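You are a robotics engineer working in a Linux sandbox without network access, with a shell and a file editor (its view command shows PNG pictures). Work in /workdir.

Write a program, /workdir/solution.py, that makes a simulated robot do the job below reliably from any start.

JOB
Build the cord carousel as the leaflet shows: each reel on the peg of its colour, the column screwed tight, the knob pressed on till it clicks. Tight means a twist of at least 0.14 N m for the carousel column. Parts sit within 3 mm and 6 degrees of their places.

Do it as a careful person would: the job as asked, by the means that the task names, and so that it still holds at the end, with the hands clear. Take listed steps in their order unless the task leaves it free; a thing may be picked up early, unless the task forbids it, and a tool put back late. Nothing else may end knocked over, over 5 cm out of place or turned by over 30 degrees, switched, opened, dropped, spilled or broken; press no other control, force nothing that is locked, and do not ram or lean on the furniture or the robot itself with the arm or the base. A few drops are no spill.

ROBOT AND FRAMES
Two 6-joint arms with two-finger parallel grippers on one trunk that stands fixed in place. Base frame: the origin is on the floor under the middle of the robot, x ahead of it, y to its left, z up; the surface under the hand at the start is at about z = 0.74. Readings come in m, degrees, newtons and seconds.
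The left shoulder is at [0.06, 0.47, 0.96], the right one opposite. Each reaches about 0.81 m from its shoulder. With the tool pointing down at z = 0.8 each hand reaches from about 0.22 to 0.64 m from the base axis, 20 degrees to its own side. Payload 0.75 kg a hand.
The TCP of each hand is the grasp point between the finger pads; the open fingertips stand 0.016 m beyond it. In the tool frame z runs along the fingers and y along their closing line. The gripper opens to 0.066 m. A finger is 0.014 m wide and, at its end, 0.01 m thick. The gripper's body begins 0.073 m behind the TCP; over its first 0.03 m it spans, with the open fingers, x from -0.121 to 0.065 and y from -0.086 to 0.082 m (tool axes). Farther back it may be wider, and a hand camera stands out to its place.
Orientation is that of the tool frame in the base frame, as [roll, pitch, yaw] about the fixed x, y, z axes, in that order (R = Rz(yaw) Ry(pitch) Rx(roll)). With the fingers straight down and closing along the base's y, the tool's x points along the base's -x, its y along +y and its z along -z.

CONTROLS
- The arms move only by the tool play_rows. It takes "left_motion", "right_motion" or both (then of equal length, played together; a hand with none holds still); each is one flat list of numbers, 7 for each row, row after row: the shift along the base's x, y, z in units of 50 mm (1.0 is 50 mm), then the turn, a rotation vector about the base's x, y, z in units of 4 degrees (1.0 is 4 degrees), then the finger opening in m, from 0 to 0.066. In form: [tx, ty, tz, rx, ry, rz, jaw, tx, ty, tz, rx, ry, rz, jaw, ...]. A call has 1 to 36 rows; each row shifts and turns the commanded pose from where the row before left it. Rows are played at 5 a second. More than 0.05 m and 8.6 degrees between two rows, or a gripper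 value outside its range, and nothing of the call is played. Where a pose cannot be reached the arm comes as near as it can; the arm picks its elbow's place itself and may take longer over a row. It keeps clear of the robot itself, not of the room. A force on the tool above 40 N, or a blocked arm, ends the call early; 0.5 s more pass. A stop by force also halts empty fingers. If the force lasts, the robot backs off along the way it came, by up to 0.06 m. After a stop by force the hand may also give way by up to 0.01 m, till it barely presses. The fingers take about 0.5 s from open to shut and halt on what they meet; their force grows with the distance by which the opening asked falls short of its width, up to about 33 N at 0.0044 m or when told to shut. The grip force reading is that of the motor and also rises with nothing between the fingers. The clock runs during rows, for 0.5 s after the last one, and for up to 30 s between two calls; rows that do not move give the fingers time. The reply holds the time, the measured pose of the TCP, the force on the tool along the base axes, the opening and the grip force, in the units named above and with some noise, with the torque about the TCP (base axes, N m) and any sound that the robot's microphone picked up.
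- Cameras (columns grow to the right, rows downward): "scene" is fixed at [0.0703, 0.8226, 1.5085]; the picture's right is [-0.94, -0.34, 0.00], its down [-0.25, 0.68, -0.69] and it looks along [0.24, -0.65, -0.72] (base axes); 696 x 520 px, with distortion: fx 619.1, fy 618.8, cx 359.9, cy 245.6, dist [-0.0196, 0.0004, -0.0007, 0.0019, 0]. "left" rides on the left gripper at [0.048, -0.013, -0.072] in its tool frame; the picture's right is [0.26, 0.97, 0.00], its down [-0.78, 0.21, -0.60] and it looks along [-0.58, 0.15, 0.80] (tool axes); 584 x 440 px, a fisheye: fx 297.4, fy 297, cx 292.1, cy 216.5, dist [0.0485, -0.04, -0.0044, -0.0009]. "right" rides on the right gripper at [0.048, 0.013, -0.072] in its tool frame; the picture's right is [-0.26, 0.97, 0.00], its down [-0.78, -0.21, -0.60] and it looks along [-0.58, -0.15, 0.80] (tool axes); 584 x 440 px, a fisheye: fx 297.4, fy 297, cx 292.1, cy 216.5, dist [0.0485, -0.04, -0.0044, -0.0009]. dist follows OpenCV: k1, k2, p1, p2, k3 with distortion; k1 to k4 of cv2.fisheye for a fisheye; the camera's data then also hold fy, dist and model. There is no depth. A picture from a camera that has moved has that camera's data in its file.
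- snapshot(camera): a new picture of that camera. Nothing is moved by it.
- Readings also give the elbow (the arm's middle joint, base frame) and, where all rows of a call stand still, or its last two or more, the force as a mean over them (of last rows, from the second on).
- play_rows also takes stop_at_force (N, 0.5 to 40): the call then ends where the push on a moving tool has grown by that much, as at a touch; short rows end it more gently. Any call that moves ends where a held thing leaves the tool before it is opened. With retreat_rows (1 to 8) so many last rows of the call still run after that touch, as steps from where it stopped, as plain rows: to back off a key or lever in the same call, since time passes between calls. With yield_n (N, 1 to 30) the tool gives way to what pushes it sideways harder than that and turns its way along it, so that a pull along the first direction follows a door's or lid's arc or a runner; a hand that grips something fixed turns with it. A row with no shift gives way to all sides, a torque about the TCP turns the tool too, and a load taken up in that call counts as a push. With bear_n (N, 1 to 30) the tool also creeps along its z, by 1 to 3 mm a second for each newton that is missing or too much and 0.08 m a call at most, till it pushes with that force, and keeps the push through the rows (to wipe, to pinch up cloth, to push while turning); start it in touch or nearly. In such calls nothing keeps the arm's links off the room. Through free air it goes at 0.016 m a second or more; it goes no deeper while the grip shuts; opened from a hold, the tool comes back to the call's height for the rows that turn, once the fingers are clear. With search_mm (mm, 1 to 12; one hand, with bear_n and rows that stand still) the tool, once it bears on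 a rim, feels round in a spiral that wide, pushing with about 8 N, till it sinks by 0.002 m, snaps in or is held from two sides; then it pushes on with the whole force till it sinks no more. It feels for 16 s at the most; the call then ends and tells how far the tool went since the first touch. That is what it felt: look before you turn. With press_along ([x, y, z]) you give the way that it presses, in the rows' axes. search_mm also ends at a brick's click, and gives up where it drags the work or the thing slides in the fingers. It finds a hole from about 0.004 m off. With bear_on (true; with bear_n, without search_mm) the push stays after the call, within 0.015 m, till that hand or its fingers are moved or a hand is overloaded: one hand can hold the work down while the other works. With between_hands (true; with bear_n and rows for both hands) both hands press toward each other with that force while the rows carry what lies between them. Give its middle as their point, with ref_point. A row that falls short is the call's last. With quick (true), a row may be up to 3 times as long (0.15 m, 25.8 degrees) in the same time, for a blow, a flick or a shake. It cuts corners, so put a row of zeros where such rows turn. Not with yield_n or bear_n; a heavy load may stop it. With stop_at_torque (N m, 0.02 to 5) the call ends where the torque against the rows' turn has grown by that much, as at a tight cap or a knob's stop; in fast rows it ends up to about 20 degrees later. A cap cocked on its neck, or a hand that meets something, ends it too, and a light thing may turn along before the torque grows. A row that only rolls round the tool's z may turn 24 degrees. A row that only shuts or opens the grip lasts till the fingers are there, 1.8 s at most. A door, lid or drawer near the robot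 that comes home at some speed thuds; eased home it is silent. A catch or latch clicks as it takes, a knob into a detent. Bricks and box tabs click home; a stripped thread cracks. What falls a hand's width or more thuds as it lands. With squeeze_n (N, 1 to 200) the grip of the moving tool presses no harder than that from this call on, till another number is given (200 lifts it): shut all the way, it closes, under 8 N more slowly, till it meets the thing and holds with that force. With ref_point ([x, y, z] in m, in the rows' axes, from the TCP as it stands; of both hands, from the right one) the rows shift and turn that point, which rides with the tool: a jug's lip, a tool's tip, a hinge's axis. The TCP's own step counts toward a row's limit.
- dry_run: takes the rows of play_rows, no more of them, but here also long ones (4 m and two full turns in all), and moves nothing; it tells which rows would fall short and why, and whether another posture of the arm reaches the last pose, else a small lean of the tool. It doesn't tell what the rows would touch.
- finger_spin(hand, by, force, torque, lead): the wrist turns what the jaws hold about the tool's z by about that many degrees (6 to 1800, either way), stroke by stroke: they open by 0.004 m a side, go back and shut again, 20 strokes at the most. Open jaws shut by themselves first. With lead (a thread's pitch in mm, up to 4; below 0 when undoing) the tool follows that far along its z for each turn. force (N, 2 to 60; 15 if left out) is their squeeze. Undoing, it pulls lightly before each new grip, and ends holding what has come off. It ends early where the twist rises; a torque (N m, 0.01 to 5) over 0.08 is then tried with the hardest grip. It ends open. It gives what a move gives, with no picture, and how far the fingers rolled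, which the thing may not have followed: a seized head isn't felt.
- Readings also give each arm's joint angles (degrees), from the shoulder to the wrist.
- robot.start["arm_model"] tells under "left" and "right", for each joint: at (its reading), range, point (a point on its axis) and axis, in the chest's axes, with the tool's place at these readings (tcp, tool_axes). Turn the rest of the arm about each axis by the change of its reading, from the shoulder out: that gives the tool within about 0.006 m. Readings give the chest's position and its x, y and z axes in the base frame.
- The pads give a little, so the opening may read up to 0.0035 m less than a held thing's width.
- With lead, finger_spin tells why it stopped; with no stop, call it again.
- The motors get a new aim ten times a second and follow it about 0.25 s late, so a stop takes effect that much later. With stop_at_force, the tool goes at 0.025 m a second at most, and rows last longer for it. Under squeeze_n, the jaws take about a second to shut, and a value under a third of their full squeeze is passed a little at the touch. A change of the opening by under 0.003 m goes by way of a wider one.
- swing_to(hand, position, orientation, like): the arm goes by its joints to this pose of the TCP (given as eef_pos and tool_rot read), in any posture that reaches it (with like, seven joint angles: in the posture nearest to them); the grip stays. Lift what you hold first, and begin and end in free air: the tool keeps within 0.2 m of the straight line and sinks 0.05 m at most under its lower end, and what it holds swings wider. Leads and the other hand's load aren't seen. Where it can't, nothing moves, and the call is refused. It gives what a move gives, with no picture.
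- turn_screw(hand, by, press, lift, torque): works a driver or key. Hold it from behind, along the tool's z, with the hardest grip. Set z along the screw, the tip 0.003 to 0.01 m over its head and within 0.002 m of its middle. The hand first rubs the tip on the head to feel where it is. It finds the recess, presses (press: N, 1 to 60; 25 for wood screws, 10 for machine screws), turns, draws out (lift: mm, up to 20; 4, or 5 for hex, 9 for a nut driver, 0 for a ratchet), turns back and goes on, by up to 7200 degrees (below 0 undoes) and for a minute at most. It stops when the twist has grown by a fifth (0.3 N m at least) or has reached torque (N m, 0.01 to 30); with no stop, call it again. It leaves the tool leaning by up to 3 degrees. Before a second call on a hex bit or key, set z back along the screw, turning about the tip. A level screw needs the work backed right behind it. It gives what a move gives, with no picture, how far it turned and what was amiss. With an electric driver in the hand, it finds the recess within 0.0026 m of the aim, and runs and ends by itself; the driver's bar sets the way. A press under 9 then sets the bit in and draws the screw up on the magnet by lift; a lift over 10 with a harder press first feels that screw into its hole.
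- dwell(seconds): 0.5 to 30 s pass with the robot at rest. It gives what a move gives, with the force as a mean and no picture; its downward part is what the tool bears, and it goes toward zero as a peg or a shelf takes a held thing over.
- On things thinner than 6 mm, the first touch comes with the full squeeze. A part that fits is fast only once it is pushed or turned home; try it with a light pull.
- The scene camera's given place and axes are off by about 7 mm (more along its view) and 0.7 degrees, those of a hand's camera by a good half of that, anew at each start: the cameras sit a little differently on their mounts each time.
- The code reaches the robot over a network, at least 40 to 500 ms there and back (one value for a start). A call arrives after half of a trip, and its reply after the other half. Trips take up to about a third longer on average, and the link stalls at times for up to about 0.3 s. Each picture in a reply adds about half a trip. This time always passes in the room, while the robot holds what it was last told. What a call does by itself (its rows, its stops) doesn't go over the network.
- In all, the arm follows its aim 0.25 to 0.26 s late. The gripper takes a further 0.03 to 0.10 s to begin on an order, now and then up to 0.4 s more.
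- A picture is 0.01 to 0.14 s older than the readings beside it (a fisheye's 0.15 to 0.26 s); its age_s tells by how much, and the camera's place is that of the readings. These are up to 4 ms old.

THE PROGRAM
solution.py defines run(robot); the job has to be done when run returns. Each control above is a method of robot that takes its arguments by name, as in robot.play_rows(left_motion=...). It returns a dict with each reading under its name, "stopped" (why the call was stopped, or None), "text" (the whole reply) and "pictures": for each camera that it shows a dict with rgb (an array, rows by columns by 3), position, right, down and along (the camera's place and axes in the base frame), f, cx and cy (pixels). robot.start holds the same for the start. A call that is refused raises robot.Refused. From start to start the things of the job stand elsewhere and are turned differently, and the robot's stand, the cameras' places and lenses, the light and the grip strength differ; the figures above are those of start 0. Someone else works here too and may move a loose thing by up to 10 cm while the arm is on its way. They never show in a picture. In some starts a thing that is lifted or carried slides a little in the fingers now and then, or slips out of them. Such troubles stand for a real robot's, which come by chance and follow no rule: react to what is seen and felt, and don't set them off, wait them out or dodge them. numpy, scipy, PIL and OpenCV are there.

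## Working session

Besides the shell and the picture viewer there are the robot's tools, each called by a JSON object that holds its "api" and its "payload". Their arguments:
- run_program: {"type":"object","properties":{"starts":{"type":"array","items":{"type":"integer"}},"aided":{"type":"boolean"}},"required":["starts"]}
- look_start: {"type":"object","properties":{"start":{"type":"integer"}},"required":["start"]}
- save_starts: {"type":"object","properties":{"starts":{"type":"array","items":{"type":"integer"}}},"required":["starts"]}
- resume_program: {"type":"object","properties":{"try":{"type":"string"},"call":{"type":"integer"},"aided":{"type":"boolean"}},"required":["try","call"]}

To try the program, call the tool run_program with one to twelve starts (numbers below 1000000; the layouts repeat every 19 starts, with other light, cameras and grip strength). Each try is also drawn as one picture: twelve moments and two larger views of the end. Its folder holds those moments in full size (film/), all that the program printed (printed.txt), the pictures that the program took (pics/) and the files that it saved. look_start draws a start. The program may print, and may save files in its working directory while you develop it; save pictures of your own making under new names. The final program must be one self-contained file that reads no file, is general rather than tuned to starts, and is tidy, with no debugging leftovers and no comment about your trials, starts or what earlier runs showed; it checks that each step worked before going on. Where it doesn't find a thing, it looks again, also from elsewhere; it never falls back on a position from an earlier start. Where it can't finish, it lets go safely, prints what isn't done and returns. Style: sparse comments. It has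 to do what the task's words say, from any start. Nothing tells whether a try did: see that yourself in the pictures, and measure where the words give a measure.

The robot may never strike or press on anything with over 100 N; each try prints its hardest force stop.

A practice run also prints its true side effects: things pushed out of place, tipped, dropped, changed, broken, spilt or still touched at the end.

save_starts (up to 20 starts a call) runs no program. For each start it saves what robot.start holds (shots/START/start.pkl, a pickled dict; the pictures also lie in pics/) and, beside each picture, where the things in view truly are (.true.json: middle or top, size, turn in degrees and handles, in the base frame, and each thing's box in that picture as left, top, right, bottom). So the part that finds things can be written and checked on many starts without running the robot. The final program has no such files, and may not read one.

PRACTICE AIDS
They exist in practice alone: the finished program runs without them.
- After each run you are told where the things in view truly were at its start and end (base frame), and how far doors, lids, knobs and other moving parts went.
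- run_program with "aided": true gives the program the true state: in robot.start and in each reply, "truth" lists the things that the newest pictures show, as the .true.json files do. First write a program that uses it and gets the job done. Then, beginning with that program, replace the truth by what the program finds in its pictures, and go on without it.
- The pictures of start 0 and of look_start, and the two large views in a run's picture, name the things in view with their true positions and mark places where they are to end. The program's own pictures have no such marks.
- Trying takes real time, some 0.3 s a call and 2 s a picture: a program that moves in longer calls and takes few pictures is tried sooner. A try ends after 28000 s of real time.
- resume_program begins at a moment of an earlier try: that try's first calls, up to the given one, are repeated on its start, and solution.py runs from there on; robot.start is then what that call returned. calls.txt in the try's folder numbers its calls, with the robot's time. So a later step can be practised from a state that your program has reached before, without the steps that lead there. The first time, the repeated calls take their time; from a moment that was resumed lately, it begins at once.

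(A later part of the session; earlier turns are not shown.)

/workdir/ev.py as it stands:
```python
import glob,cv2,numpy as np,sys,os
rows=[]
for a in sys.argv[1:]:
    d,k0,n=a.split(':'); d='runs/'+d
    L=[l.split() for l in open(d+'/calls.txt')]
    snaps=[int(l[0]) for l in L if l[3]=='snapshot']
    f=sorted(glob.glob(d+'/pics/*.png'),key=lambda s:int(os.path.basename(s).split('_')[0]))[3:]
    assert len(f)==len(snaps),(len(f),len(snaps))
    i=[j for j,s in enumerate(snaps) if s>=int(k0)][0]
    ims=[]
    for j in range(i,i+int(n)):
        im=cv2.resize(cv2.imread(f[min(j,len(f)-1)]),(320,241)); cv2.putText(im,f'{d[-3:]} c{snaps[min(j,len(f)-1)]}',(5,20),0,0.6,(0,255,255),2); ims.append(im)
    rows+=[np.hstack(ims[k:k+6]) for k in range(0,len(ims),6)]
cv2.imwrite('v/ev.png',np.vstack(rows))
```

View /workdir/v/end043.png

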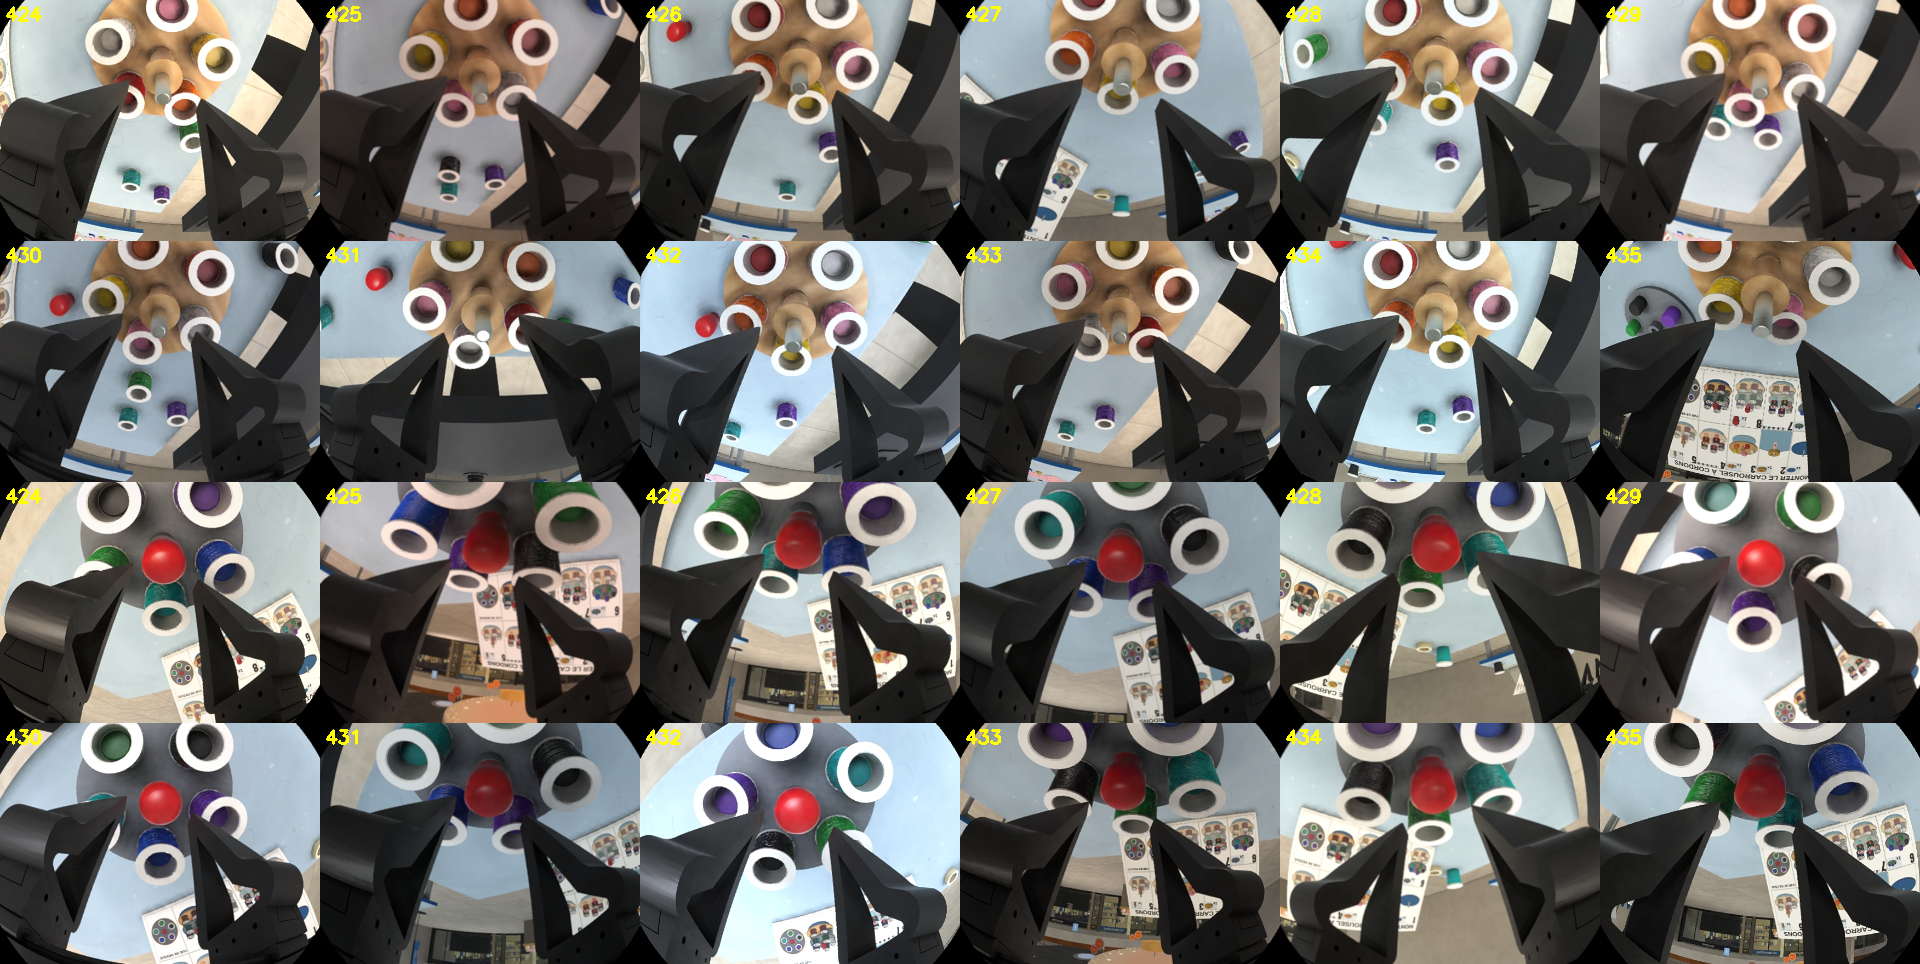

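View /workdir/runs/043_start432/film.png

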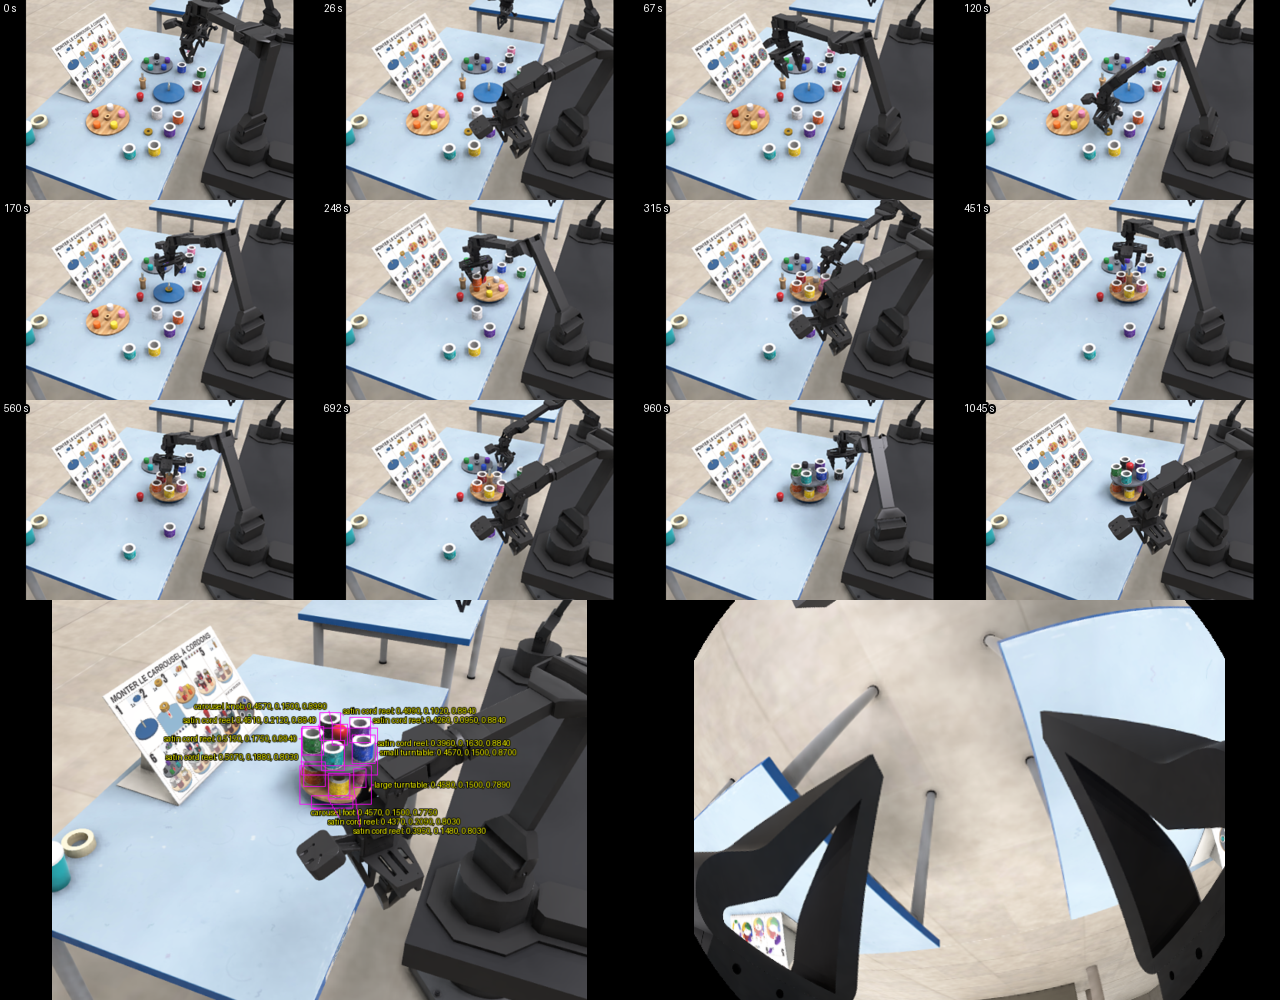

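```bash
cd /workdir && python ev.py 043_start427:403:6 043_start434:391:6 043_start424:76:6 043_start429:344:6; python - <<'E'
import glob
for n in (425,431,434,435):
    d=f'runs/043_start{n}'
    L=[l.split() for l in open(d+'/calls.txt')]
    s=''.join({'play_rows':'.','snapshot':'S','swing_to':'w'}.get(l[3],'?') for l in L)
    import re
    print(n,[(m.start()+1,m.group().count('S')) for m in re.finditer(r'(\.+S)(\.S){4,}',s) if m.start()>48])
E
sed -n '82,88p' runs/043_start424/calls.txt | tr '\n' ';'; echo; sed -n '82,88p' runs/043_start427/calls.txt | tr '\n' ';'; echo;  sed -n '352,358p' runs/043_start429/calls.txt | tr '\n' ';'; echo; sed -n '527,534p' runs/043_start433/calls.txt | tr '\n' ';'; cmp solution.py runs/043_start435/solution.py && echo same
```

```text
425 [(65, 7)]
431 [(188, 6)]
434 [(113, 6), (214, 6), (394, 6)]
435 [(576, 6)]
82 218.5 s play_rows;83 220.1 s play_rows;84 221.5 s play_rows;85 223.0 s play_rows;86 224.2 s swing_to;87 226.1 s play_rows;88 228.2 s play_rows;
82 186.5 s play_rows;83 187.7 s play_rows;84 188.9 s play_rows;85 190.1 s play_rows;86 190.9 s swing_to;87 192.5 s play_rows;88 194.2 s play_rows;
352 744.7 s play_rows;353 744.9 s snapshot;354 747.1 s play_rows;355 754.9 s play_rows;356 755.8 s swing_to;357 757.5 s play_rows;358 759.3 s play_rows;
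527 1187.6 s play_rows;528 1189.1 s play_rows;529 1190.6 s play_rows;530 1197.6 s play_rows;531 1198.7 s swing_to;532 1199.8 s swing_to;533 1201.7 s play_rows;534 1203.9 s play_rows;same
```

View /workdir/v/ev.png

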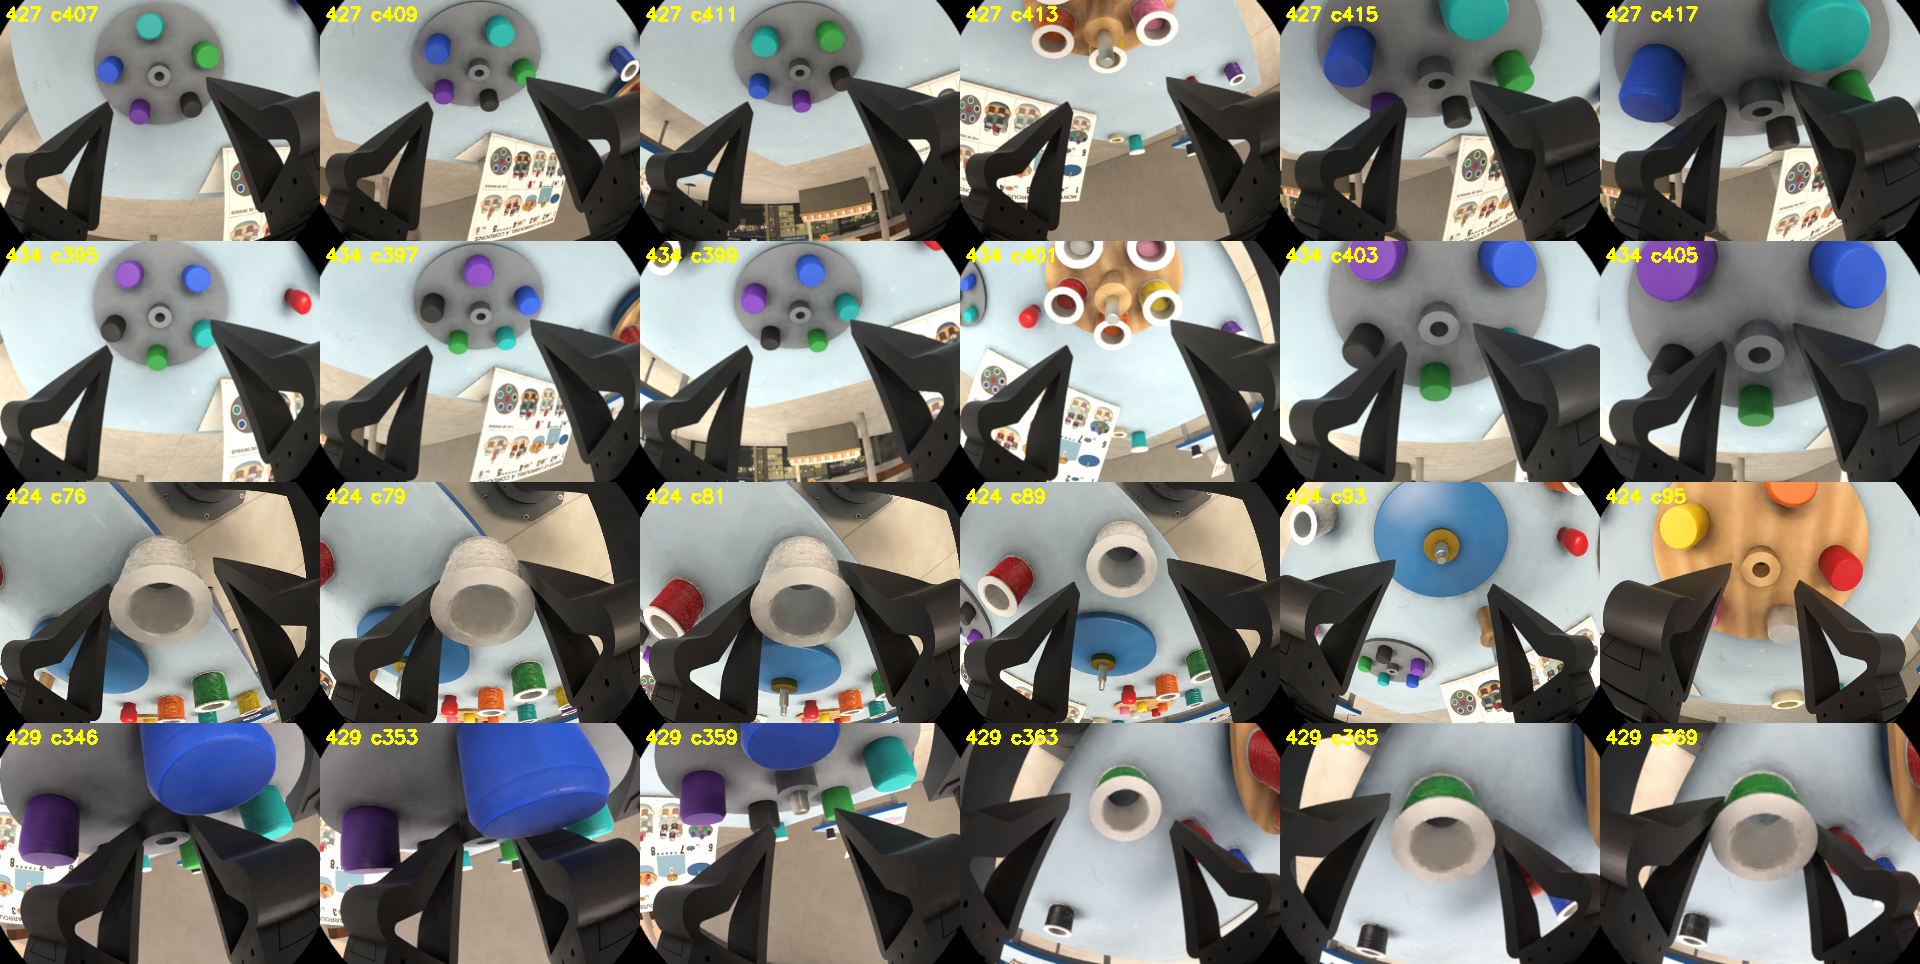

